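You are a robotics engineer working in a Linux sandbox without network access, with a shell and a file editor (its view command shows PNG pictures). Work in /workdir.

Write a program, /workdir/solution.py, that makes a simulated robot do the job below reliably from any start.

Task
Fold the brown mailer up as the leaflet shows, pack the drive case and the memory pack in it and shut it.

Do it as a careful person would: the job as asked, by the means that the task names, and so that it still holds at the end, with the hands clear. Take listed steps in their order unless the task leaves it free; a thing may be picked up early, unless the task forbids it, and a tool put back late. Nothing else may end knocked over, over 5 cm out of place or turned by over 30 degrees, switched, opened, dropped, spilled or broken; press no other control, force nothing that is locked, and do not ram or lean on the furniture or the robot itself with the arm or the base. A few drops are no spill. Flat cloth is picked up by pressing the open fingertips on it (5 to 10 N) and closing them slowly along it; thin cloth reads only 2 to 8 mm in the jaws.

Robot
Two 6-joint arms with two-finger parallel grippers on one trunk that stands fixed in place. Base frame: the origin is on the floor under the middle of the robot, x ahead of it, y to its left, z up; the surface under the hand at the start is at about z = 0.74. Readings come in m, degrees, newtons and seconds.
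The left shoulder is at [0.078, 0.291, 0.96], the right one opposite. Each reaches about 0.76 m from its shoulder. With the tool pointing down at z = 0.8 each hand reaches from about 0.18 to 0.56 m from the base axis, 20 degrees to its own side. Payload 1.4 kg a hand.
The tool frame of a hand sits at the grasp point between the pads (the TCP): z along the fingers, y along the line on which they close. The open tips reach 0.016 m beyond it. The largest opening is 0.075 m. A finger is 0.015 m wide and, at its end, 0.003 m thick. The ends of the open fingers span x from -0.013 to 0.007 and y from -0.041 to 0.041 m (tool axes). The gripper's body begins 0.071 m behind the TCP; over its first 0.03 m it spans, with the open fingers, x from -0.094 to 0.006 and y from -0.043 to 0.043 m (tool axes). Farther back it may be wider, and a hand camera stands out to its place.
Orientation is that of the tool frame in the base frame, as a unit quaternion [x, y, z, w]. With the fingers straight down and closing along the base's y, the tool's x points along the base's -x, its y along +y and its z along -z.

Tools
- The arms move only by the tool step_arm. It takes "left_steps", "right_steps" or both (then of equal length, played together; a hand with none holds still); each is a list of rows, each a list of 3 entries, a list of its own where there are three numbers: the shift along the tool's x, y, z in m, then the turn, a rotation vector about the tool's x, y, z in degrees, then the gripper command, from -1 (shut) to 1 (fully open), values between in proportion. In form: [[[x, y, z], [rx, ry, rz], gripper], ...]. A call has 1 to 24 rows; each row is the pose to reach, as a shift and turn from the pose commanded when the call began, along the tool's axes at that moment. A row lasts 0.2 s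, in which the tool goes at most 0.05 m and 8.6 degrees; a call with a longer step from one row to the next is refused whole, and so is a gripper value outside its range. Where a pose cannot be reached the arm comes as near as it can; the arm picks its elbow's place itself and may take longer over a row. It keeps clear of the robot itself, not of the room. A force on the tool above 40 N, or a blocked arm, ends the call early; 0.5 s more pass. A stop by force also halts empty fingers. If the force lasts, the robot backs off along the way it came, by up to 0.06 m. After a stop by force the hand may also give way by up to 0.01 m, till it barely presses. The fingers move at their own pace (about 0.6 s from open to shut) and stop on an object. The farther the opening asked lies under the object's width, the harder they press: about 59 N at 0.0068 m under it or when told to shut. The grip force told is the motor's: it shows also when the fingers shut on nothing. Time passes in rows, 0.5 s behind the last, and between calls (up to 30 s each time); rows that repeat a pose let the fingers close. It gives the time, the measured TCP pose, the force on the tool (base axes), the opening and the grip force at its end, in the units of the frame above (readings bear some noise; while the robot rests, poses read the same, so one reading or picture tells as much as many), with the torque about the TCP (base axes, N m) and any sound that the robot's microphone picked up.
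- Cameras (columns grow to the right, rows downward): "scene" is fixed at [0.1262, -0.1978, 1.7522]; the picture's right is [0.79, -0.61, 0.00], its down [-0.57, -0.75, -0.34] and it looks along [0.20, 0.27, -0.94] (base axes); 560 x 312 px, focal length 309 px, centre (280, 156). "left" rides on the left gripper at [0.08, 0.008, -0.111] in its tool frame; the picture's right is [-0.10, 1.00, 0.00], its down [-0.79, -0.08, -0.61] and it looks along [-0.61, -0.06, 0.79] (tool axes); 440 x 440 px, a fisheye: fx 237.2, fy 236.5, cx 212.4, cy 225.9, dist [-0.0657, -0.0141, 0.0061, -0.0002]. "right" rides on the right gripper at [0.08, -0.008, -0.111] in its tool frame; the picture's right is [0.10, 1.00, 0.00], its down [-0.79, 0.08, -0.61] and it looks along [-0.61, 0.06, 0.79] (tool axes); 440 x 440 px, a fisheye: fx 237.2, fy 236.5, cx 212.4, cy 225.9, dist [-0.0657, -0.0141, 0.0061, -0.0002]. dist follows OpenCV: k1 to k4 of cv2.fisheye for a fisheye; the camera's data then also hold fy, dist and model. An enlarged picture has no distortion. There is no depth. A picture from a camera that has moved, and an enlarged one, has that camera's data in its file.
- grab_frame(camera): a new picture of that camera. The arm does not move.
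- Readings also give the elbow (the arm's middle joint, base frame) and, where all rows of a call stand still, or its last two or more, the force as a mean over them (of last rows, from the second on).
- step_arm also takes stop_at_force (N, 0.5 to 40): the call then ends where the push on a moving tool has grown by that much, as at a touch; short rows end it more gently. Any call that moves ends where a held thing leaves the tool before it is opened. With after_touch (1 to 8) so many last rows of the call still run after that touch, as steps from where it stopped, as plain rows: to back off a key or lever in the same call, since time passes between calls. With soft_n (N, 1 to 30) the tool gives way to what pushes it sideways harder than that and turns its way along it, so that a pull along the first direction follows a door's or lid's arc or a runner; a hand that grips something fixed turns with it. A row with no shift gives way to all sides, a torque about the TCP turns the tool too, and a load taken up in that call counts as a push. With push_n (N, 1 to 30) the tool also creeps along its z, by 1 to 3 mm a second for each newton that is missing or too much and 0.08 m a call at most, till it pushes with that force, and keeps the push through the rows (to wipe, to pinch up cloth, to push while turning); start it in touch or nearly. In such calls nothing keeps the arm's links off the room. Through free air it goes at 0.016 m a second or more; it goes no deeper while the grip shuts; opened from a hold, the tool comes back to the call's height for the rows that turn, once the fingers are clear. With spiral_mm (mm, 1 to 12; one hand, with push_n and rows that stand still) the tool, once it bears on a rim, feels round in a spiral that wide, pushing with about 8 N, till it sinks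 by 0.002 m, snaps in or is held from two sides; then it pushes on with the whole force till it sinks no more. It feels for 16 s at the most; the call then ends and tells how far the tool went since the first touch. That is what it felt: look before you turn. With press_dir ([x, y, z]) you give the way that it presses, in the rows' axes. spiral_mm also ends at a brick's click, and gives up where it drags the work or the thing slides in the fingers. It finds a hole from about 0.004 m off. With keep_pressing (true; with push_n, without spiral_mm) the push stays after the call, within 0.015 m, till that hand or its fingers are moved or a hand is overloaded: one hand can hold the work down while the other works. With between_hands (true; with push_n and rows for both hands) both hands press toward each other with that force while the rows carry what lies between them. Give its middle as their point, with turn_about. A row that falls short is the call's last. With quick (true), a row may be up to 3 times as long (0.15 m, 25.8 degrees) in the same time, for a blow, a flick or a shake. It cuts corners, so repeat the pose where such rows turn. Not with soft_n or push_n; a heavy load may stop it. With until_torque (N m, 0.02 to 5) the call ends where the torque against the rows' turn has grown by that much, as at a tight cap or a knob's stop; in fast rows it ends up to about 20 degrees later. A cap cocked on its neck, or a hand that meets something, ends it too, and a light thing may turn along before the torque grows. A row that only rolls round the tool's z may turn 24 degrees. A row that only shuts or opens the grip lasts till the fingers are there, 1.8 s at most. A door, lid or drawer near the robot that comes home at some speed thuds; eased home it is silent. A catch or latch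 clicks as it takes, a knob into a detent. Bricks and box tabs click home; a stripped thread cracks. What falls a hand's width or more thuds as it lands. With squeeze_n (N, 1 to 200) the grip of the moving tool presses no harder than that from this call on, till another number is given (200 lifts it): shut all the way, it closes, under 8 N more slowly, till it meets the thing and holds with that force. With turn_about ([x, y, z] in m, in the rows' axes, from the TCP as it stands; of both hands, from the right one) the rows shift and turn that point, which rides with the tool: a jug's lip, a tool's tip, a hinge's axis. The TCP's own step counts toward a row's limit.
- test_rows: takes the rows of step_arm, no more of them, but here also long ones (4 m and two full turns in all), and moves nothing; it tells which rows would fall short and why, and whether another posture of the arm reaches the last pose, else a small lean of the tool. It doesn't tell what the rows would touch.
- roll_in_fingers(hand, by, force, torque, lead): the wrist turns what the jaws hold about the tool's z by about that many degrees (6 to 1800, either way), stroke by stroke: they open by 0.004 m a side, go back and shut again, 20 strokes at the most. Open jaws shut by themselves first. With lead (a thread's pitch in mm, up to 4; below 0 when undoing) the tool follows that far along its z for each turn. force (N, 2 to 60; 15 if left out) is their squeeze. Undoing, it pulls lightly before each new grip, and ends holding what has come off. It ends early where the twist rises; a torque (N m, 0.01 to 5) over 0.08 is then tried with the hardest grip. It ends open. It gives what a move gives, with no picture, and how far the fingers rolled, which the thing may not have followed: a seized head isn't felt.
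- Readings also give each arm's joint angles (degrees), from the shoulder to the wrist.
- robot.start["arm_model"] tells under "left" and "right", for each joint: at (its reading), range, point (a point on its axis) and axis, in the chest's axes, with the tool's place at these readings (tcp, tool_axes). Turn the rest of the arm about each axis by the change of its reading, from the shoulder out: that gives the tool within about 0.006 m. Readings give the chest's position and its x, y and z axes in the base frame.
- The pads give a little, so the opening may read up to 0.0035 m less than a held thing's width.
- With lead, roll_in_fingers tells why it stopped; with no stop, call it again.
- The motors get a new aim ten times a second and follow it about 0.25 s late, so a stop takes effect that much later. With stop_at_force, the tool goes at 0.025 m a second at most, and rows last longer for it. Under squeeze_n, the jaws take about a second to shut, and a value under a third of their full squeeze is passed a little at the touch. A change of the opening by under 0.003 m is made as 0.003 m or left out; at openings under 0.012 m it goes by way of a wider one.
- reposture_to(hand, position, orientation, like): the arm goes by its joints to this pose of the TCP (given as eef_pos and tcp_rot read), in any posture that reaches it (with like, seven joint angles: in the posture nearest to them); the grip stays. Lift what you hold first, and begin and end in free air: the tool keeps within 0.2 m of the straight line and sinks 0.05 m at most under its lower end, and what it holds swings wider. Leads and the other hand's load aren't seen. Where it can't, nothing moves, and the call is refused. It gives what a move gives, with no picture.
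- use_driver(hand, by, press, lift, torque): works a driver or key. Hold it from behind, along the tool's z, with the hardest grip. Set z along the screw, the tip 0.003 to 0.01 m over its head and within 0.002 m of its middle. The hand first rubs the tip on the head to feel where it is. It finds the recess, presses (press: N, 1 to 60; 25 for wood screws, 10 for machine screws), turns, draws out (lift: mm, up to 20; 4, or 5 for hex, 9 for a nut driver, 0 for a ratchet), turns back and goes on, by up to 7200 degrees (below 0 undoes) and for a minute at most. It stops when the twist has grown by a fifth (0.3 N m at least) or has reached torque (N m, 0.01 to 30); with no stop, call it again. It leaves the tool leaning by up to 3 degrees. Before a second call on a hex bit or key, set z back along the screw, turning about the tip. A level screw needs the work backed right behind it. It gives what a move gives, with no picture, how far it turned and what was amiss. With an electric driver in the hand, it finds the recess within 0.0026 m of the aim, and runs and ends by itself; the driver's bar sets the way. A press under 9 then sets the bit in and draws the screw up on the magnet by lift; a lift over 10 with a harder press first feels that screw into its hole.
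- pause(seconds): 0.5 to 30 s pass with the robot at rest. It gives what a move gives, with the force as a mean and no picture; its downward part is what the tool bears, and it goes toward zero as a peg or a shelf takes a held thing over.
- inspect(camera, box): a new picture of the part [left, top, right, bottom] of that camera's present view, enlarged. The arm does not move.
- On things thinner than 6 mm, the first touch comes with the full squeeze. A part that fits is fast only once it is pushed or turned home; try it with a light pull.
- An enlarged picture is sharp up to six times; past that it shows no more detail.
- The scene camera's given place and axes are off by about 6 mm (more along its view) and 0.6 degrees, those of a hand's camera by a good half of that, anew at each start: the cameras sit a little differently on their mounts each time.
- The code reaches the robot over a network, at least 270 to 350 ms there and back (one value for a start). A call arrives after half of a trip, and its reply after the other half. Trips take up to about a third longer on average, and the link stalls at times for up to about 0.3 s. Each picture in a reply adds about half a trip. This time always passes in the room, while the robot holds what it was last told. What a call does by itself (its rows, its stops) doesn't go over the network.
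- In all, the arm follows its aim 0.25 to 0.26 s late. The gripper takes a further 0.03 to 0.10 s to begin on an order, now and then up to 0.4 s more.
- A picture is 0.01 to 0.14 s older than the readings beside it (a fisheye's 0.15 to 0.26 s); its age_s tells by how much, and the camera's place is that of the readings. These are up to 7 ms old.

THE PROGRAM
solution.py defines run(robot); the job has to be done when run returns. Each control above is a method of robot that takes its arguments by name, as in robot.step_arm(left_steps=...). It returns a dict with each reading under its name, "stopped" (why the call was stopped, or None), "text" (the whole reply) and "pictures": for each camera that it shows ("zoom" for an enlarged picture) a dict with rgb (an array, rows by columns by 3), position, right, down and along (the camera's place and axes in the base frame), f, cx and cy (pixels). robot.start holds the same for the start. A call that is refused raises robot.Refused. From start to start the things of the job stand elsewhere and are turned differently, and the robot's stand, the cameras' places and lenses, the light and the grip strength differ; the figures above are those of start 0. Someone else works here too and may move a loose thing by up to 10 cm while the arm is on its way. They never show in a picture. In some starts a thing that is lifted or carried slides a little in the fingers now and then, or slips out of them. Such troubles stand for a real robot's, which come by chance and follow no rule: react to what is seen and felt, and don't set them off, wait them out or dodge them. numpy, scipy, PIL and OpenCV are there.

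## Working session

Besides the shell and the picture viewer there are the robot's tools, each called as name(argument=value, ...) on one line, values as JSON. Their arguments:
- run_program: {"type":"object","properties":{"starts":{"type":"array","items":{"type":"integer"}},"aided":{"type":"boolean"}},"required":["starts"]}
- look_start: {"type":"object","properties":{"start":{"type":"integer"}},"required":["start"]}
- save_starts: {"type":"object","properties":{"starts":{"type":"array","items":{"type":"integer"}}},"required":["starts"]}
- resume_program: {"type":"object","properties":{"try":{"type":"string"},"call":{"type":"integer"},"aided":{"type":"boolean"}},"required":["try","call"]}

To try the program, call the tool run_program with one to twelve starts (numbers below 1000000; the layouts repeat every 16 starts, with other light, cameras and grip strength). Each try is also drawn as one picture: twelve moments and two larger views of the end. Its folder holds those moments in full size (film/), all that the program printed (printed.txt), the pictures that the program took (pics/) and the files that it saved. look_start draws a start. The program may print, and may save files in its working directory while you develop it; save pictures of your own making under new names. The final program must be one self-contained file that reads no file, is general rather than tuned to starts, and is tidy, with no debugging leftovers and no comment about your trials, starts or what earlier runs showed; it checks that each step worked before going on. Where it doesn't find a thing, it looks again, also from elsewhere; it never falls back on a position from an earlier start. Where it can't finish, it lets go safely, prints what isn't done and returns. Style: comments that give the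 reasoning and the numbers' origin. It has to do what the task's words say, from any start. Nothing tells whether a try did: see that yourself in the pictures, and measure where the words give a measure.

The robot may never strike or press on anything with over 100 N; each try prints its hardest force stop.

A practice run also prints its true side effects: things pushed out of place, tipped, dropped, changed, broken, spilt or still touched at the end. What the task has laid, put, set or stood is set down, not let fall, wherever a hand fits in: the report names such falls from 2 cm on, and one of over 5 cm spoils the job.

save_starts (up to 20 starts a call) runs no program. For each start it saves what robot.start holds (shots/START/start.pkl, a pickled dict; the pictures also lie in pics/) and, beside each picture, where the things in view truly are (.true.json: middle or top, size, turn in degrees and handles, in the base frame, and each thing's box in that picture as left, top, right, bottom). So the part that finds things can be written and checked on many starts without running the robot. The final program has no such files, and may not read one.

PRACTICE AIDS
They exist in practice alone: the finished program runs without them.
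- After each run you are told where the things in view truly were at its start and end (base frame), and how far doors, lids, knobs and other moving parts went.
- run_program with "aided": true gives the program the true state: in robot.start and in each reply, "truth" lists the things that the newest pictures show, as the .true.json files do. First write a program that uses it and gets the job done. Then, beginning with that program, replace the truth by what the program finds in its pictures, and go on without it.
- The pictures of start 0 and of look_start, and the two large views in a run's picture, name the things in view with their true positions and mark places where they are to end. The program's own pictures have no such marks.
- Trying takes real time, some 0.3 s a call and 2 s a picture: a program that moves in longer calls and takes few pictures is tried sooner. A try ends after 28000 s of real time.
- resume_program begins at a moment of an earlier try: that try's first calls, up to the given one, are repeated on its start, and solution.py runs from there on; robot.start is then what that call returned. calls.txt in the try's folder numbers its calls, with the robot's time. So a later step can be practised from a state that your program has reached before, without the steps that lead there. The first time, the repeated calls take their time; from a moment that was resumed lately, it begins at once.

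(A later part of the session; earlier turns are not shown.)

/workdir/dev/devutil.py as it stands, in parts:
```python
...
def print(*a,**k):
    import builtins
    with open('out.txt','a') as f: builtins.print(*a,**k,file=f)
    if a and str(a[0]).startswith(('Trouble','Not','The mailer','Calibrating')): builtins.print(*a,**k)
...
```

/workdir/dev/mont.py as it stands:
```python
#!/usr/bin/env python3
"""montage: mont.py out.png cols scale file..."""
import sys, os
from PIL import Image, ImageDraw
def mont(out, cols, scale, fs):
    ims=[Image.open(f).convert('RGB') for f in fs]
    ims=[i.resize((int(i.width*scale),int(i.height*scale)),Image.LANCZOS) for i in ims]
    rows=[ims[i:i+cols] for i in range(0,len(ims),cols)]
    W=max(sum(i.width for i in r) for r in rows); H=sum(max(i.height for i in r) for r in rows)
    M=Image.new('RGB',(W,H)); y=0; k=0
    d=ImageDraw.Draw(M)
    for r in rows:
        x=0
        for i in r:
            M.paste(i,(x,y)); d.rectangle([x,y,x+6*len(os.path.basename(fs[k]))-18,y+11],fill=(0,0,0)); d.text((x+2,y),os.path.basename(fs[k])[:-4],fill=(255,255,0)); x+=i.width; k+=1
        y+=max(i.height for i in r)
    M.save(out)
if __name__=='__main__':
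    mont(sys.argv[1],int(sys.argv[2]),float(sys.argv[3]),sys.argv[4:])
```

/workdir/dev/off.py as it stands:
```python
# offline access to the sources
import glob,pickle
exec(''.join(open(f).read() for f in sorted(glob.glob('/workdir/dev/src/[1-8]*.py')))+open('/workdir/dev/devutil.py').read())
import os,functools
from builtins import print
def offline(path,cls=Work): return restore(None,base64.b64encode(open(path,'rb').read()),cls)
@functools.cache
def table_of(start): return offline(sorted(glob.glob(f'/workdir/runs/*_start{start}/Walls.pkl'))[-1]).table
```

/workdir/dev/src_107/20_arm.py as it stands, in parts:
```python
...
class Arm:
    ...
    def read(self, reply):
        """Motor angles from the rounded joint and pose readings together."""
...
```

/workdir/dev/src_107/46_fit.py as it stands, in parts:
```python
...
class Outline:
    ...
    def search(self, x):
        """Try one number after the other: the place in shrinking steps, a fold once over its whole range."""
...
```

```bash
cd /workdir; grep -n -A34 "    def search(self" dev/final_108.py; sed -n 1261,1297p dev/final_108.py; sed -n 1,19p runs/110_start272069/out.txt | cut -c1-200; grep -a -A22 "^#66 " runs/110_start272069/log.txt | grep -a "^#\|eef_pos\|elbow"; grep -a -A22 "^#67 " runs/110_start272069/log.txt | grep -a "^#\|eef_pos\|elbow"; echo; grep -a -h "^ *way " runs/10[257]_start*/out.txt | awk '{print $2,$5,$6,$7,$8}' | sort | uniq -c | sort -rn | head -20; echo; for d in runs/10[257]_start* runs/110_start*; do awk '/--- fold_earsR/{f=1} /--- close_sideR/{f=0} f' $d/out.txt | grep -a -o -m1 "beR:[-0-9]*\(([-+0-9]*)\)\?"; done | tr '\n' ' '; echo;  for d in runs/10[257]_start* runs/110_start*; do awk '/--- fold_earsL/{f=1} /--- close_sideL/{f=0} f' $d/out.txt | grep -a -o -m1 "beL:[-0-9]*\(([-+0-9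]*)\)\?"; done | tr '\n' ' '
cat > /tmp/peek.py <<'E'
def run(robot):
    print(robot.start["text"][:900])
    for c in ("scene", "left", "right"):
        r = robot.grab_frame(camera=c)
        for t in r.get("truth") or []:
            s = str(t)
            if "right" in s and ("ear" in s or "outer" in s or "inner" in s) or "memory" in s:
                print(c, s[:170])
    robot.inspect(camera="scene", box=[230, 110, 430, 222])
E
cp /tmp/peek.py solution.py
```

```text
810:    def search(self, x):
811-        """Try one number after the other: the place in shrinking steps, a fold once over its whole range."""
812-        for step in (8, 8, 6, 4, 3, 2):
813-            for i, axis in enumerate(np.eye(len(x))):
814-                if i < 3:
815-                    offsets = np.arange(-2, 3) * step / (1 + (i == 2))
816-                else:
817-                    offsets = np.r_[0, np.arange(-24, 150, 6) - x[i]] if step == 4 else np.arange(-2, 3) * step
818-                x = max((x + d * axis for d in offsets), key=self.overlap)
819-        return x
820-
821-    def search_widely(self):
822-        """For a mailer that has slipped or been moved: by up to 120 mm and 30 degrees."""
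823-        shifts = grid((-120, 120), (-120, 120), (-60, 60), step=20) * (1, 1, 0.5)
824-        return self.search(max(self.prior + np.pad(shifts, ((0, 0), (0, len(self.folds)))), key=self.overlap))
825-
826-    def targets(self, view, evidence, uv, reach):
827-        """Pieces of the outline for which the picture shows an edge: face, index, normal, place."""
828-        mask, ahead = self.mask(view, uv), uv[:, RING_NEXT]
829-        middle, along = (uv + ahead) / 2, (ahead - uv)[0]
830-        normal = unit(along[:, ::-1] * (1, -1) + 1e-9)
831-        index = np.tile(np.arange(len(normal)), 2)
832-        normal = np.r_[normal, -normal]
833-        face = (middle[:, index] * normal).sum(2).argmax(0)
834-        at = middle[face, index]
835-        free = np.all([view.sample(mask, at + d * normal) == 0 for d in (2.5, 5)], 0)
836-        free &= (view.sample(evidence, at + 4 * normal) != 0) & (np.linalg.norm(along, axis=1)[index] > 1.5)
837-        face, index, normal, at = face[free], index[free], normal[free], at[free]
838-        offsets = np.arange(-reach - 3, reach + 3.01, 0.5)
839-        line = at[:, None] + offsets[None, :, None] * normal[:, None]
840-        card, other = (view.sample(np.float32(kind & view.open), line)
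841-                       for kind in (view.card, ~view.card & (view.light > 90)))
842-        shift, found = strongest_step(view.sample(view.brown, line), (card[:, :-12] > 0.6) & (other[:, 12:] > 0.6),
843-                                      offsets, 0.1)
844-        return face[found], index[found], normal[found], ((at * normal).sum(1) + shift)[found], len(found)
--
1951:    def search(self, item):
1952-        """Find the item anywhere in reach; unless the scene camera shows it plainly, the hands look round."""
1953-        rig, table = self.rig, self.table
1954-        allowed = (table.inside > 0) & (table.leaflet > 10) & (table.plan.xy[..., 0] < 650)
1955-        allowed &= ~table.plan.cover(BLANK[:1], self.box.frame) & ~self.under_other(item)
1956-        finds = []
1957-        for side, y in ((0, 0), (1, 300), (-1, 300), (1, 60), (-1, 60)):
1958-            if side:
1959-                self.go(side, hand((340, side * y, 920), -15 * side), OPEN)
1960-            finds.append(item.find(rig.look(self.arm[side]) if side else rig.overview(), table.plan, allowed))
1961-            place, score = max(finds, key=lambda find: find[1])
1962-            if score > 0.65:
1963-                break
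1964-            if side:
1965-                self.stand_by(side)
1966-        require(score > 0.55, f"the {item.name} was not found")
1967-        item.place = place
1968-
1969-    def grasp(self, item, place, leans):
1970-        """The best way to take the item when it lies at `place`: (side, hand in the item's frame)."""
1971-        things, options = self.things(item), []
1972-        trees = cKDTree(things), cKDTree(things[things[:, 2] > TABLE + 8])      # flat card may be touched
1973-        side = 1 if place[1] > 0 else -1
1974-        arm = self.arm[side]
1975-        for lean in leans:
1976-            for turn in (0, 180):
1977-                grasp = pose(R=rot(Z, turn)) @ hand(Z, 0, lean)
1978-                T = on_table(*place) @ grasp
1979-                room, to_tall = (tree.query(hand_points(T, item.size[1] + 16))[0].min() for tree in trees)
1980-                lifts = (arm.angles_for(shifted(T, z * Z), arm.home) for z in (0, 30, 60))
1981-                # Near the arm's own foot the robot keeps 16 mm farther off its stand.
1982-                if to_tall > 6 and all(miss < 0.3 and gap_to_stand(arm.chain(q)[0]) > 24 for q, miss in lifts):
1983-                    options.append((min(room, 20) - abs(wrap(place[2] + turn + 15 * side)) / 10, side, grasp))
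1984-            if options:
1985-                return max(options, key=lambda option: option[0])[1:]
def confirm(rig, place):
    """Check that nobody moved the blank between the sights, and set the scene camera right by it.

    Returns that camera's pictures, with each arm in turn out of its way.
    """
    views, best = [], 120       # rim points; the whole blank gives about 300
    for arm in rig.arms:
        now, count = place_flat([look_down(rig, arm)], place)
        require(count > 100 and np.hypot(*(now - place)[:2]) < 5, "the mailer was moved")
        view = rig.overview(Mailer(place).points())
        camera, _, count = sight_blank(view, place, False)
        if count > best:
            best, rig.scene_fix = count, on_table(*place) @ camera @ inv(stated_pose(view.lens))
        views.append(rig.overview())
        park(rig, arm)
    return views


def survey(rig):
    """Find the blank, calibrate arms and cameras on it, and map the table."""
    for attempt in range(3):
        try:
            place, views = calibrate(rig, spot_blank(rig, attempt > 0))
            views += confirm(rig, place)
            return Mailer(place), Table(views, on_table(*place))
        except (Failed, ValueError) as why:
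            print(f"Calibrating again: {why}.")
            for arm in rig.arms:
                arm.error = Arm.USUAL.copy()
                arm.goal = arm.true_pose(arm.aim)
    raise Failed("the arms could not be calibrated on the flat mailer")


# ------------------------------------------------------------------ what all steps share

BENCH = (420, 0, 0)     # where the mailer is worked on once its walls stand: in both arms' reach

l 160 l 274 l 267 l 277 l 263 l 256 l 277 r 223 r 285 r 242 r 172 r 273 r 255 r 252 calibration [ 432.7 -136.6  -27.6] [4.3 1.2 1.5 0.8 0.8 1.3] 17.0
confirm [-0.6  1.5  0.1] 250
scene 319 [ -5.3   8.3 -13.1   0.4  -0.2   0.1]
confirm [-1.   1.8  0. ] 315
scene 239 [ -7.3   5.9 -14.7   0.5  -0.3   0.1]
G [-11.3  -1.   -0.3]
--- make_room t=73 call 42
search drive case [486.9 326.8  65. ] 0.81
search memory pack [ 491.7 -405.2   38.5] 0.63
search memory pack [ 495.  -410.3   31.5] 0.51
search memory pack [ 490.1 -407.5   38. ] 0.58
search memory pack [ 339.  -477.5   -1.5] 0.34
search memory pack [ 488.9 -405.4   39. ] 0.7
shift drive case [486.9 326.8  65. ] [512. 352. -10.]
over drive case [489.4 332.6  66. ] 0.86 [0.1 1.9 0.3]
   drive case 37.400000000000006 [-167.3  442.     0.9] [1. 0. 1.] 
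   down [-159.2  467.6    0.3] [-3. -2.  3.] 
--- crease t=120 call 66
      way left 13 -0.4 [-70 150 220]
#66 step_arm ['send', 'move', 'go', 'stand_by', 'lay_on_table', 'shift'] [('squeeze_n', 200), ('left_steps', 9)]
left_eef_pos: [0.4273, 0.2346, 0.8663]
left_elbow: [0.202, 0.2852, 1.194]
right_eef_pos: [0.3481, -0.0532, 0.9396]
right_elbow: [0.1862, -0.204, 1.1852]
#67 step_arm ['send', 'move', 'go', 'drag', 'slide', 'crease'] [('squeeze_n', 200), ('left_steps', 14)]
#67 step_arm ['send', 'move', 'go', 'drag', 'slide', 'crease'] [('squeeze_n', 200), ('left_steps', 14)]
left_eef_pos: [0.4409, 0.031, 0.8171]
left_elbow: [0.2349, 0.1931, 1.148]
right_eef_pos: [0.3481, -0.0533, 0.9396]
right_elbow: [0.1862, -0.204, 1.1852]
#68 step_arm ['send', 'move', 'back_off', 'back_off', 'succeeds', 'do'] [('left_steps', 5)]

      9 right [ -70 -150 220]
      7 left [-70 150 220] 

beR:-12 beR:-10 beR:-11 beR:-10 beR:-10 beR:-9 beR:-10 beR:-11 beR:-10 beR:-11 beR:-10 beR:-11 beR:-11 beR:-9 beR:-9 beR:-11 beR:-12 beR:-10 beR:-9 beR:-8 beR:-9 beR:-8 beR:-12 beR:-8 beR:-8 beR:-11 beR:-10 beR:-7 beR:-11 beR:-12 beR:-10 beR:-10 beR:-11 beR:-9 beR:-11 beR:-9 beR:-7 beR:-10 
beL:-10 beL:-9 beL:-10 beL:-9 beL:-10 beL:-9 beL:-10 beL:-11 beL:-11 beL:-11 beL:-10 beL:-7 beL:-10 beL:-8 beL:-9 beL:-12 beL:-12 beL:-10 beL:-9 beL:-9 beL:-9 beL:-9 beL:-11 beL:-8 beL:-9 beL:-12 beL:-10 beL:-7 beL:-11 beL:-10 beL:-9 beL:-10 beL:-10 beL:-10 beL:-11 beL:-8 beL:-7 beL:-9 
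```

resume_program(try="109_start217020", call=238, aided=true)

```text
start 217020: the program ran to its end; ended at 479 s after 4 calls; force stops 0; side effects: mailer right back ear is still touched; mailer left side is still touched; mailer left inner is still touched; picture: runs/111_start217020/film.png
truly, at the start (base frame, m): brown mailer middle [0.459, -0.015, 0.741], turned -79.0 degrees; drive case middle [0.56, 0.254, 0.748], turned -172.0 degrees; brown mailer inside top [0.462, -0.014, 0.743], turned -79.0 degrees; memory pack middle [0.519, -0.3, 0.748], turned -61.0 degrees; brown mailer left inner wall middle [0.422, 0.173, 0.741], turned to 0.0 degrees (shut 90.0, open 0.0); brown mailer left wall top middle [0.429, 0.14, 0.741], turned to 0.0 degrees (shut 90.0, open 0.0); brown mailer right front ear middle [0.398, -0.142, 0.741], turned to -0.0 degrees (shut 90.0, open 0.0); brown mailer right inner wall middle [0.495, -0.202, 0.741], turned to 0.0 degrees (shut 90.0, open 0.0)
truly, at the end (base frame, m): brown mailer middle [0.436, 0.0, 0.741], turned -89.0 degrees; drive case middle [0.584, 0.327, 0.748], turned 110.0 degrees; brown mailer inside top [0.44, 0.0, 0.743], turned -89.0 degrees; memory pack middle [0.498, -0.346, 0.748], turned 10.0 degrees; brown mailer left front ear middle [0.403, 0.09, 0.772], turned to 89.5 degrees (shut 90.0, open 0.0); brown mailer left outer wall middle [0.434, 0.093, 0.772], turned to 90.0 degrees (shut 90.0, open 0.0); brown mailer left inner wall middle [0.434, 0.087, 0.774], turned to 101.1 degrees (shut 90.0, open 0.0); brown mailer right back ear middle [0.496, -0.113, 0.77], turned to -7.4 degrees (shut 90.0, open 0.0); brown mailer left wall top middle [0.434, 0.09, 0.803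], turned to 79.4 degrees (shut 90.0, open 0.0); brown mailer left back ear middle [0.465, 0.091, 0.772], turned to 89.5 degrees (shut 90.0, open 0.0); brown mailer right wall top middle [0.438, -0.158, 0.742], turned to 0.7 degrees (shut 90.0, open 0.0); brown mailer right outer wall middle [0.438, -0.124, 0.742], turned to 0.4 degrees (shut 90.0, open 0.0); brown mailer right inner wall middle [0.439, -0.191, 0.743], turned to 0.6 degrees (shut 90.0, open 0.0); brown mailer front wall middle [0.38, -0.001, 0.772], turned to 87.6 degrees (shut 90.0, open 0.0); brown mailer right lid wing middle [0.495, -0.103, 0.855], turned to 0.0 degrees (shut 90.0, open 0.0); brown mailer left lid wing middle [0.491, 0.105, 0.855], turned to 1.5 degrees (shut 90.0, open 0.0)
truly, parts that move: brown mailer left inner wall turns from 90 (shut) to 0 (open) degrees: 0 at the start, 0 to 109.5 on the way, 101.1 at the end; brown mailer left wall top turns from 90 (shut) to 0 (open) degrees: 0 at the start, 0 to 96 on the way, 79.4 at the end; brown mailer right front ear turns from 90 (shut) to 0 (open) degrees: -0 at the start, -23.5 to 1.3 on the way, -10.1 at the end; brown mailer right inner wall turns from 90 (shut) to 0 (open) degrees: 0 at the start, 0 to 0.8 on the way, 0.6 at the end; brown mailer right wall top turns from 90 (shut) to 0 (open) degrees: 0 at the start, 0 to 1 on the way, 0.7 at the end; brown mailer right outer wall turns from 90 (shut) to 0 (open) degrees: -0 at the start, -0 to 0.6 on the way, 0.4 at the end; brown mailer left front ear turns from 90 (shut) to 0 (open) degrees: -0 at the start, -23.5 to 141.6 on the way, 89.5 at the end; brown mailer left outer wall turns from 90 (shut) to 0 (open) degrees: -0 at the start, -0.1 to 90.4 on the way, 90 at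 the end
s: [0.5078, -0.1522, 0.7717]
right_tcp_rot: [-0.082, 0.909, 0.408, -0.006]
right_ft_force: [-1.5, -4.5, 1.7]
right_ft_torque: [0.03, 0.01, 0.04]
right_opening: 0.0
right_grip_force: 46.1
right_joint angles: [3.5, 71.7, 0.0, 51.5, 59.5, 41.8, -7.9]
right_elbow: [0.33, -0.2831, 1.0431]
right joints allow a turn about the tool's z of: [130.0, -110.0]
chest position: [0.0, -0.0002, 0.9602]
chest axes: [[1.0, 0.0, 0.0001], [0.0, 1.0, 0.0001], [-0.0001, -0.0001, 1.0]]
scene {'name': 'memory pack', 'centre': [0.498, -0.346, 0.748], 'size': [0.084, 0.044, 0.017], 'yaw': 10.0, 'tilt': 0, 'foot_top_z': [0.74, 0.757]}
scene {'name': 'brown mailer right back ear', 'centre': [0.496, -0.113, 0.77], 'handles': [[0.498, -0.131, 0.767]], 'moves': 'turns', 'axis': [-0.04, 0.0, -1.0], 'pivot': [0.49
scene {'name': 'brown mailer right outer wall', 'centre': [0.438, -0.124, 0.742], 'moves': 'turns', 'axis': [-1.0, -0.02, 0.0], 'pivot': [0.437, -0.093, 0.742], 'now': 0.4, 'sh
scene {'name': 'brown mailer right inner wall', 'centre': [0.439, -0.191, 0.743], 'handles': [[0.439, -0.213, 0.744]], 'moves': 'turns', 'axis': [-1.0, -0.02, 0.0], 'pivot': [0
left {'name': 'memory pack', 'centre': [0.498, -0.346, 0.748], 'size': [0.084, 0.044, 0.017], 'yaw': 10.0, 'tilt': 0, 'foot_top_z': [0.74, 0.757]}
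left {'name': 'brown mailer right back ear', 'centre': [0.496, -0.113, 0.77], 'handles': [[0.498, -0.131, 0.767]], 'moves': 'turns', 'axis': [-0.04, 0.0, -1.0], 'pivot': [0.49
left {'name': 'brown mailer right outer wall', 'centre': [0.438, -0.124, 0.742], 'moves': 'turns', 'axis': [-1.0, -0.02, 0.0], 'pivot': [0.437, -0.093, 0.742], 'now': 0.4, 'sh
left {'name': 'brown mailer right inner wall', 'centre': [0.439, -0.191, 0.743], 'handles': [[0.439, -0.213, 0.744]], 'moves': 'turns', 'axis': [-1.0, -0.02, 0.0], 'pivot': [0
right {'name': 'memory pack', 'centre': [0.498, -0.346, 0.748], 'size': [0.084, 0.044, 0.017], 'yaw': 10.0, 'tilt': 0, 'foot_top_z': [0.74, 0.757]}
right {'name': 'brown mailer right back ear', 'centre': [0.496, -0.113, 0.77], 'handles': [[0.498, -0.131, 0.767]], 'moves': 'turns', 'axis': [-0.04, 0.0, -1.0], 'pivot': [0.49
right {'name': 'brown mailer right outer wall', 'centre': [0.438, -0.124, 0.742], 'moves': 'turns', 'axis': [-1.0, -0.02, 0.0], 'pivot': [0.437, -0.093, 0.742], 'now': 0.4, 'sh
right {'name': 'brown mailer right inner wall', 'centre': [0.439, -0.191, 0.743], 'handles': [[0.439, -0.213, 0.744]], 'moves': 'turns', 'axis': [-1.0, -0.02, 0.0], 'pivot': [0
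```

resume_program(try="109_start217020", call=281, aided=true)

```text
start 217020: the program ran to its end; ended at 571 s after 4 calls; force stops 1, the hardest at 40 N; side effects: mailer left side is still touched; mailer left inner is still touched; picture: runs/112_start217020/film.png
truly, at the start (base frame, m): brown mailer middle [0.459, -0.015, 0.741], turned -79.0 degrees; drive case middle [0.56, 0.254, 0.748], turned -172.0 degrees; brown mailer inside top [0.462, -0.014, 0.743], turned -79.0 degrees; memory pack middle [0.519, -0.3, 0.748], turned -61.0 degrees; brown mailer left inner wall middle [0.422, 0.173, 0.741], turned to 0.0 degrees (shut 90.0, open 0.0); brown mailer left wall top middle [0.429, 0.14, 0.741], turned to 0.0 degrees (shut 90.0, open 0.0); brown mailer right front ear middle [0.398, -0.142, 0.741], turned to -0.0 degrees (shut 90.0, open 0.0); brown mailer right inner wall middle [0.495, -0.202, 0.741], turned to 0.0 degrees (shut 90.0, open 0.0)
truly, at the end (base frame, m): brown mailer middle [0.435, 0.003, 0.76], turned -90.0 degrees; drive case middle [0.584, 0.327, 0.748], turned 110.0 degrees; brown mailer inside top [0.439, 0.004, 0.761], turned -90.0 degrees; memory pack middle [0.498, -0.346, 0.748], turned 10.0 degrees; brown mailer left front ear middle [0.404, 0.098, 0.771], turned to 89.5 degrees (shut 90.0, open 0.0); brown mailer left outer wall middle [0.435, 0.101, 0.772], turned to 90.0 degrees (shut 90.0, open 0.0); brown mailer left inner wall middle [0.435, 0.095, 0.774], turned to 100.9 degrees (shut 90.0, open 0.0); brown mailer left wall top middle [0.435, 0.103, 0.803], turned to 79.5 degrees (shut 90.0, open 0.0); brown mailer right inner wall middle [0.435, -0.184, 0.798], turned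 to 0.6 degrees (shut 90.0, open 0.0); brown mailer front wall middle [0.38, 0.009, 0.789], turned to 88.0 degrees (shut 90.0, open 0.0); brown mailer right wall top middle [0.435, -0.151, 0.79], turned to 0.7 degrees (shut 90.0, open 0.0); brown mailer back wall middle [0.49, 0.009, 0.79], turned to 88.0 degrees (shut 90.0, open 0.0); brown mailer right outer wall middle [0.435, -0.118, 0.784], turned to 0.2 degrees (shut 90.0, open 0.0); brown mailer left lid wing middle [0.492, 0.128, 0.851], turned to 1.4 degrees (shut 90.0, open 0.0); brown mailer lid middle [0.493, 0.026, 0.871], turned to 0.6 degrees (shut 90.0, open 0.0); brown mailer right front ear middle [0.404, -0.082, 0.807], turned to 82.7 degrees (shut 90.0, open 0.0)
truly, parts that move: brown mailer left inner wall turns from 90 (shut) to 0 (open) degrees: 0 at the start, 0 to 101.1 on the way, 100.9 at the end; brown mailer left wall top turns from 90 (shut) to 0 (open) degrees: 0 at the start, 0 to 79.7 on the way, 79.5 at the end; brown mailer right front ear turns from 90 (shut) to 0 (open) degrees: -0 at the start, -10.1 to 141.3 on the way, 82.7 at the end; brown mailer right inner wall turns from 90 (shut) to 0 (open) degrees: 0 at the start, 0 to 0.6 on the way, 0.6 at the end; brown mailer left front ear turns from 90 (shut) to 0 (open) degrees: 89.5 at the start, 89.5 to 89.6 on the way, 89.5 at the end; brown mailer left outer wall turns from 90 (shut) to 0 (open) degrees: 90 at the start, 89.6 to 90.1 on the way, 90 at the end; brown mailer right back ear turns from 90 (shut) to 0 (open) degrees: -7.4 at the start, -7.4 to 133.6 on the way, 78 at the end; brown mailer left back ear turns from 90 (shut) to 0 (open) degrees: 89.5 at the start, 89.5 to 89.6 on the way, 89.5 at the end
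08, 0.153]
left_ft_force: [-1.3, 1.9, 5.1]
left_ft_torque: [0.07, -0.07, 0.02]
left_opening: 0.0085
left_grip_force: 60.2
left_joint angles: [27.1, 33.4, 0.0, 114.3, 10.8, 87.2, 28.3]
left_elbow: [0.207, 0.2249, 1.1799]
right_eef_pos: [0.4011, -0.2386, 0.7532]
right_tcp_rot: [0.013, 0.909, 0.417, 0.014]
right_ft_force: [-0.7, 0.0, 0.5]
right_ft_torque: [0.05, 0.0, 0.01]
right_opening: 0.0
right_grip_force: 0.0
right_joint angles: [-9.9, 51.7, 0.0, 100.3, 36.3, 41.2, -12.1]
right_elbow: [0.284, -0.3391, 1.1241]
right joints allow a turn about the tool's z of: [130.0, -110.0]
chest position: [0.0, -0.0001, 0.9602]
chest axes: [[1.0, 0.0, 0.0001], [0.0, 1.0, 0.0], [-0.0001, 0.0, 1.0]]
stops so far: 1, the hardest at 40 N
stopped in row 20 (right hand): the force on the tool passed its limit at 40 N (the reading
scene {'name': 'memory pack', 'centre': [0.498, -0.346, 0.748], 'size': [0.084, 0.044, 0.017], 'yaw': 10.0, 'tilt': 0, 'foot_top_z': [0.74, 0.757]}
scene {'name': 'brown mailer right inner wall', 'centre': [0.435, -0.184, 0.798], 'handles': [[0.435, -0.206, 0.803]], 'moves': 'turns', 'axis': [-1.0, 0.0, 0.0], 'pivot': [0.4
scene {'name': 'brown mailer right outer wall', 'centre': [0.435, -0.118, 0.784], 'moves': 'turns', 'axis': [-1.0, 0.0, 0.0], 'pivot': [0.435, -0.088, 0.778], 'now': 0.2, 'shut
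left {'name': 'memory pack', 'centre': [0.498, -0.346, 0.748], 'size': [0.084, 0.044, 0.017], 'yaw': 10.0, 'tilt': 0, 'foot_top_z': [0.74, 0.757]}
left {'name': 'brown mailer right inner wall', 'centre': [0.435, -0.184, 0.798], 'handles': [[0.435, -0.206, 0.803]], 'moves': 'turns', 'axis': [-1.0, 0.0, 0.0], 'pivot': [0.4
left {'name': 'brown mailer right outer wall', 'centre': [0.435, -0.118, 0.784], 'moves': 'turns', 'axis': [-1.0, 0.0, 0.0], 'pivot': [0.435, -0.088, 0.778], 'now': 0.2, 'shut
right {'name': 'memory pack', 'centre': [0.498, -0.346, 0.748], 'size': [0.084, 0.044, 0.017], 'yaw': 10.0, 'tilt': 0, 'foot_top_z': [0.74, 0.757]}
right {'name': 'brown mailer right inner wall', 'centre': [0.435, -0.184, 0.798], 'handles': [[0.436, -0.206, 0.803]], 'moves': 'turns', 'axis': [-1.0, 0.0, 0.0], 'pivot': [0.4
right {'name': 'brown mailer right outer wall', 'centre': [0.435, -0.118, 0.784], 'moves': 'turns', 'axis': [-1.0, 0.0, 0.0], 'pivot': [0.435, -0.088, 0.778], 'now': 0.2, 'shut
right {'name': 'brown mailer right front ear', 'centre': [0.404, -0.082, 0.807], 'handles': [[0.422, -0.085, 0.804]], 'moves': 'turns', 'axis': [-0.04, 0.19, 0.98], 'pivot': [0
```

```bash
cd /workdir; cp dev/final_108.py solution.py; ls -d runs/11[1-9]*; ls runs/111*/pics runs/112*/pics | grep png
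```

```text
runs/111_start217020
runs/112_start217020
281_scene.png
282_left.png
283_right.png
284_zoom.png
329_scene.png
330_left.png
331_right.png
332_zoom.png
```

```bash
cd /workdir; python3 dev/mont.py /tmp/m7.png 2 1.0 runs/111*/pics/284_zoom.png runs/111*/pics/283_right.png runs/112*/pics/332_zoom.png runs/112*/pics/331_right.png; for s in 217020 173004; do python3 - <<E
import re
t=open('/workdir/runs/110_start$s/log.txt',errors='ignore').read()
for b in re.split(r'(?m)^(?=#\d+ )',t):
    h=b.split('\n')[0]
    if ('fold_ear\'' in h or 'get_under_side' in h) and 'right_steps' in h:
        g=lambda k:(re.search(k+r': (.*)',b) or [0,''])[1]
        print(h[:5],h[-22:],re.findall(r"'(\w+)'",h)[2],g('right_eef_pos'),g('right_ft_force'),g('right_joint angles'))
E
echo; done
```

```text
#238   [('right_steps', 23)] fold_ear [0.5139, -0.1477, 0.7935] [3.3, -7.7, 7.1] [3.3, 71.0, 0.0, 49.2, 61.8, 39.3, -6.2]
#239   [('right_steps', 21)] fold_ear [0.4459, -0.0633, 0.7879] [0.1, -0.7, -0.3] [20.7, 38.7, 0.0, 134.9, -46.9, 74.6, 76.8]
#241   [('right_steps', 11)] fold_ear [0.4477, -0.1849, 0.8336] [-0.8, 0.5, -1.3] [-2.8, 33.8, 0.0, 112.1, 12.1, 42.9, 24.2]
#245   [('right_steps', 18)] fold_ear [0.347, -0.1282, 0.79] [-0.1, -0.2, 1.6] [17.5, 17.8, 0.0, 143.5, -10.8, 50.6, -55.7]
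#246   [('right_steps', 20)] fold_ear [0.4042, -0.0633, 0.7941] [0.9, 0.1, -0.2] [24.2, 28.7, 0.0, 125.2, -8.1, 52.7, -48.2]
#248   [('right_steps', 10)] fold_ear [0.4087, -0.1788, 0.8427] [-1.2, 0.4, -0.5] [5.9, 17.1, 0.0, 124.7, 18.0, 46.4, -70.1]
#253   [('right_steps', 24)] get_under_side [0.4106, -0.1745, 0.7595] [3.2, -4.2, -1.3] [-0.4, 48.4, 0.0, 105.2, 22.2, 40.3, 2.4]
#254  ] [('right_steps', 1)] get_under_side [0.4134, -0.1642, 0.762] [2.7, -6.2, 0.4] [1.0, 47.9, 0.0, 105.7, 19.7, 40.0, 5.1]

#238   [('right_steps', 23)] fold_ear [0.5103, -0.1383, 0.7748] [0.0, -0.5, 1.0] [5.2, 73.1, 0.0, 47.9, 61.0, 41.7, -7.3]
#239   [('right_steps', 21)] fold_ear [0.445, -0.0675, 0.7841] [-0.6, -0.3, 0.3] [20.1, 38.8, 0.0, 134.9, -46.1, 74.4, 76.2]
#241   [('right_steps', 11)] fold_ear [0.4443, -0.1887, 0.8315] [-0.7, 1.0, -1.9] [-3.2, 33.7, 0.0, 112.1, 13.7, 43.5, 23.0]
#245   [('right_steps', 18)] fold_ear [0.3432, -0.1343, 0.7876] [0.7, -1.2, 1.1] [16.9, 17.3, 0.0, 144.7, -11.0, 51.1, -55.4]
#246   [('right_steps', 19)] fold_ear [0.3996, -0.0715, 0.7892] [1.7, -1.8, -0.6] [23.5, 28.5, 0.0, 126.7, -8.5, 53.0, -47.9]
#248   [('right_steps', 10)] fold_ear [0.4044, -0.1864, 0.8402] [0.6, 0.4, -1.0] [4.9, 16.6, 0.0, 125.7, 18.4, 46.8, -70.2]
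#253   [('right_steps', 24)] get_under_side [0.4041, -0.1784, 0.7562] [0.7, -3.5, -0.4] [-0.9, 48.4, 0.0, 106.2, 22.4, 40.7, 2.0]
#254  ] [('right_steps', 1)] get_under_side [0.4078, -0.1686, 0.7605] [2.9, -5.5, 0.3] [0.4, 47.7, 0.0, 106.7, 20.1, 40.3, 4.7]
```

View /tmp/m7.png

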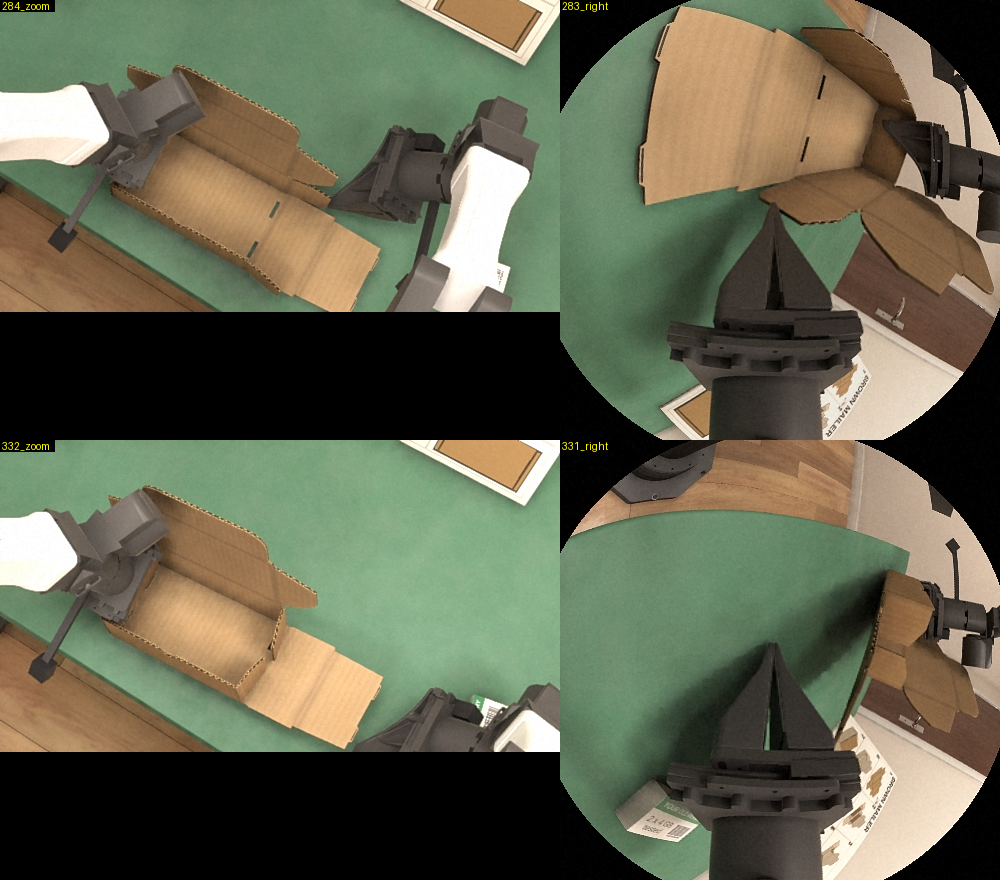

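```bash
cd /workdir; cat dev/sub.py; grep -n -A22 "^def keep\|^def resume" dev/devutil.py; sed -n 1,12p dev/dry.py; tail -32 dev/dry.py
```

```text
def sub(f,a,b,n=1):
    f=f if '/' in f else __import__('glob').glob(f'/workdir/dev/src/{f}*')[0]
    s=open(f).read(); assert s.count(a)>=1,(f,a); open(f,'w').write(s.replace(a,b) if n==0 else s.replace(a,b,n))
def cut(f,a,b,new):
    """replace from the text a up to (not including) the text b (None: the end)"""
    f=f if '/' in f else __import__('glob').glob(f'/workdir/dev/src/{f}*')[0]
    s=open(f).read(); i=s.index(a); j=len(s) if b is None else s.index(b,i+1); open(f,'w').write(s[:i]+new+s[j:])
43:def keep(w,name):
44-    print(f'--- {name} t={D.t:.0f} call {D.calls}')
45-    t=w.table
46-    d=dict(arms=[a.__dict__ for a in w.rig.arms],fix=w.rig.scene_fix,lens={**w.rig.scene.lens,'rgb':None},box=w.box.__dict__,items=[i.__dict__ for i in w.items],G=D.G,
47-           top=np.packbits(t.top),leaf=np.packbits(t.leaflet==0),points=np.float32(t.points),holder=w.holder and w.holder.side,in_hand=w.in_hand)
48-    open(name+'.pkl','wb').write(zlib.compress(pickle.dumps(d)))
49-def restore(robot,blob,cls=None):
50-    d=pickle.loads(zlib.decompress(base64.b64decode(blob)))
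51-    def new(c,x): o=c.__new__(c); o.__dict__.update(x); return o
52-    rig=new(Rig,dict(robot=robot,arms=[new(Arm,{'adrift':False,**x}) for x in d['arms']],clicks=0,carrying=None,scene_fix=d['fix'],scene=View({**d['lens'],'rgb':np.zeros((312,560,3),np.uint8)})))
53-    rig.left,rig.right=rig.arms; D.G=d['G']
54-    if robot: rig.take(robot.start)
55-    p=Plan(); un=lambda b:np.unpackbits(b)[:p.shape[0]*p.shape[1]].reshape(p.shape)>0
56-    table=new(Table,dict(plan=p,top=un(d['top']),inside=p.distance(~un(d['top']))-14,leaflet=p.distance(un(d['leaf'])),points=d['points']))
57-    w=Job(rig); w.box,w.table,w.items=new(Mailer,d['box']),table,[new(Item,{'packed':None,**x}) for x in d['items']]
58-    w.holder,w.in_hand=d['holder'] and w.arm[d['holder']],d['in_hand']
59-    return w
60-def trouble():
61-    import traceback
62-    print('  TROUBLE at',[f.name for f in traceback.extract_tb(sys.exc_info()[2])][1:-1],'call',D.calls)
63:def resume(robot,name,count=99):
64-    w=restore(robot,STATE); S=w.agenda(); i=[s[1].__name__+''.join('LR'[a<0] for a in s[2:]) for s in S].index(name); w.do(S[i:i+count]); return w
65-def note(w,arm,label,pt=(0,0,TIP)):
66-    print('  ',label,apply(inv(w.box.frame),apply(arm.loaded_pose(),pt)),np.round(w.box.frame[:3,:3].T@arm.force),changes(truth_of(w.rig.reply)))
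67-def true_item(name):
68-    t=D.T.get(name)
69-    if t and D.G is not None: return place_of(D.G@on_table(t['centre'][0]*1000,t['centre'][1]*1000,t['yaw']))
70-def item_error(w,item,place):
71-    p=true_item(item.name)
72-    if p is not None: return np.r_[(place-p)[:2],wrap(place[2]-p[2],180)]
73-def dump_item(w,item,view,label):
74-    D.m=getattr(D,'m',0)+1
75-    pickle.dump(dict(views=packed([view]),name=item.name,label=label,box=w.box.__dict__,place=true_item(item.name),truth=D.T.get(item.name)),open(f'item{D.m:02d}.pkl','wb'))
76-def in_box(w):
77-    for it in w.items:
78-        p=true_item(it.name)
79-        if p is not None: print('  in box',it.name,place_of(inv(D.G@true_frame(D.T))@on_table(*p)),D.T[it.name]['centre'][2],D.T[it.name]['tilt'])
80-USE_TRUTH=False
81-fit_really=globals().get('fit_mailer')
82-def fit_mailer(box,views,folds,*a,**k):
83-    D.n+=1; place,fold=true_state(D.fresh); was=box.place.copy(); f=sys._getframe(2)
84-    label=f"{type(f.f_locals.get('self')).__name__}.{f.f_code.co_name}+{f.f_lineno-f.f_code.co_firstlineno}"
85-    pickle.dump(dict(views=packed(views),box=box.__dict__,folds=folds,place=place,fold=fold,label=label,truth=D.fresh,G=D.G),open(f'look{D.n:02d}.pkl','wb'))
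# kinematic dry run of the whole job on a saved layout
import sys,json,time
exec(open('/workdir/dev/off.py').read())
import builtins
def dry(s,parts=(0,1,2,3)):
    st=pickle.load(open(f'/workdir/shots/{s}/start.pkl','rb')); st.setdefault('text','')
    T={}
    for f in glob.glob(f'/workdir/shots/{s}/pics/*.true.json'):
        d=json.load(open(f)); T.update({t['name']:t for t in (d['things'] if isinstance(d,dict) else d)})
    tp=lambda n,o=0:np.r_[np.array(T[n]['centre'][:2])*1000,T[n]['yaw']+o]
    class Rb:
        start=st
        if name in ('push','go','come_down','bend','steer'): name=f.f_back.f_code.co_name+'>'+name
        for k in range(max(map(len,paths.values()))):
            for arm,path in paths.items():
                if k>=len(path): continue
                pt=path[k]; Tt,load,arm.grip=(*pt,arm.grip)[:3] if isinstance(pt,tuple) else (pt,NO_LOAD,arm.grip)
                q,miss=arm.command_for(Tt,load); arm.q=arm.aim.copy(); arm.sent=q; arm.opening=37.5*(arm.grip+1); arm.force=np.zeros(3); arm.torque=np.zeros(3)
                H=hand_points(Tt,arm.opening); oth=rig.arms[arm is rig.left]
                mg=np.minimum(arm.aim-arm.low,arm.high-arm.aim)/DEG; m=dict(**{f'J{mg.argmin()+1}':mg.min()-float(os.environ.get('MARGIN',0))},miss=-miss+1,leaf=min(leaf.query(H)[0].min(),leaf.query(forearm_points(arm,arm.aim))[0].min()-38)-12,stand=gap_to_stand(arm.chain(q)[0])-2,hand=cKDTree(hand_points(oth.goal,oth.opening)).query(H)[0].min()-20)
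                if name not in ('pick','set_down','shift','lay_on_table','put','run','through'): m['item']=cKDTree(np.concatenate([[(0,0,0)]]+[i.points() for i in items if i.place is not None])).query(H)[0].min()-10
                if 'press_ridge' in name or 'take_side' in name: m['lid']=cKDTree(box.points()[box.points()[:,2]>TABLE+68]).query(H)[0].min()-12
                for kk,v in m.items():
                    if v<0: key=f'{name}/{arm.name[0]}/{kk}'; worst[key]=min(worst.get(key,0),round(v))
    rig.move=move; Sides.clamp_side=lambda s,side:move({s.arm[side]:[s.side_hand(side,95,17,g,0) for g in (32,9)]}); ct=Sides.click_tabs; job.click_tabs=lambda side:(ct(job,side),setattr(rig,'clicks',rig.clicks+1)); rig.settle=lambda *a,**k:None; rig.look=lambda a:None
    park(rig,*rig.arms)
    if os.environ.get("FX"): job.flat_place=lambda:(float(os.environ["FX"]),0,-15)
    fp=job.flat_place(); P0=[i.place.copy() for i in items]
    job.make_room()
    moved=[f'{i.name[:3]}->{i.place.round()}' for i,q in zip(items,P0) if np.abs(i.place-q).max()>1]
    for _,f,*a in job.agenda()[1:]:
        f(*a)
        if f.__name__=='press_home': box.place=box.place+eval(os.environ.get('SHIFT','0'))
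    builtins.print(s,fp[0],*moved,worst)
LAY={0:(215,80,4,455),1:(250,-60,8,465),2:(272,-20,1,470),3:(222,-45,2,445),4:(278,0,7,465),5:(335,-60,-3,430),6:(240,-135,-2,465),7:(182,0,0,455),8:(352,-45,-1,465),9:(160,-110,-6,465),10:(170,25,0,460),11:(230,0,2,470),12:(305,-45,-1,470),13:(175,50,0,465),14:(150,20,2,470),15:(155,-80,-6,465)}
def require(c,m):
    if not c and ('room' in m or 'gets at' in m or 'free way' in m): builtins.print('REQ',m,[sys._getframe(k).f_code.co_name for k in (2,3,4)])
def print(*a,**k): pass
dump_item=note=keep=in_box=item_error=print
def look(self,e=None):
    self.track(); self.box.fold.update(e or {})
Work.look=look; Packing.holds=Packing.search=lambda *a:None
if __name__=='__main__':
    for s in sys.argv[1:]: dry(int(s))
```

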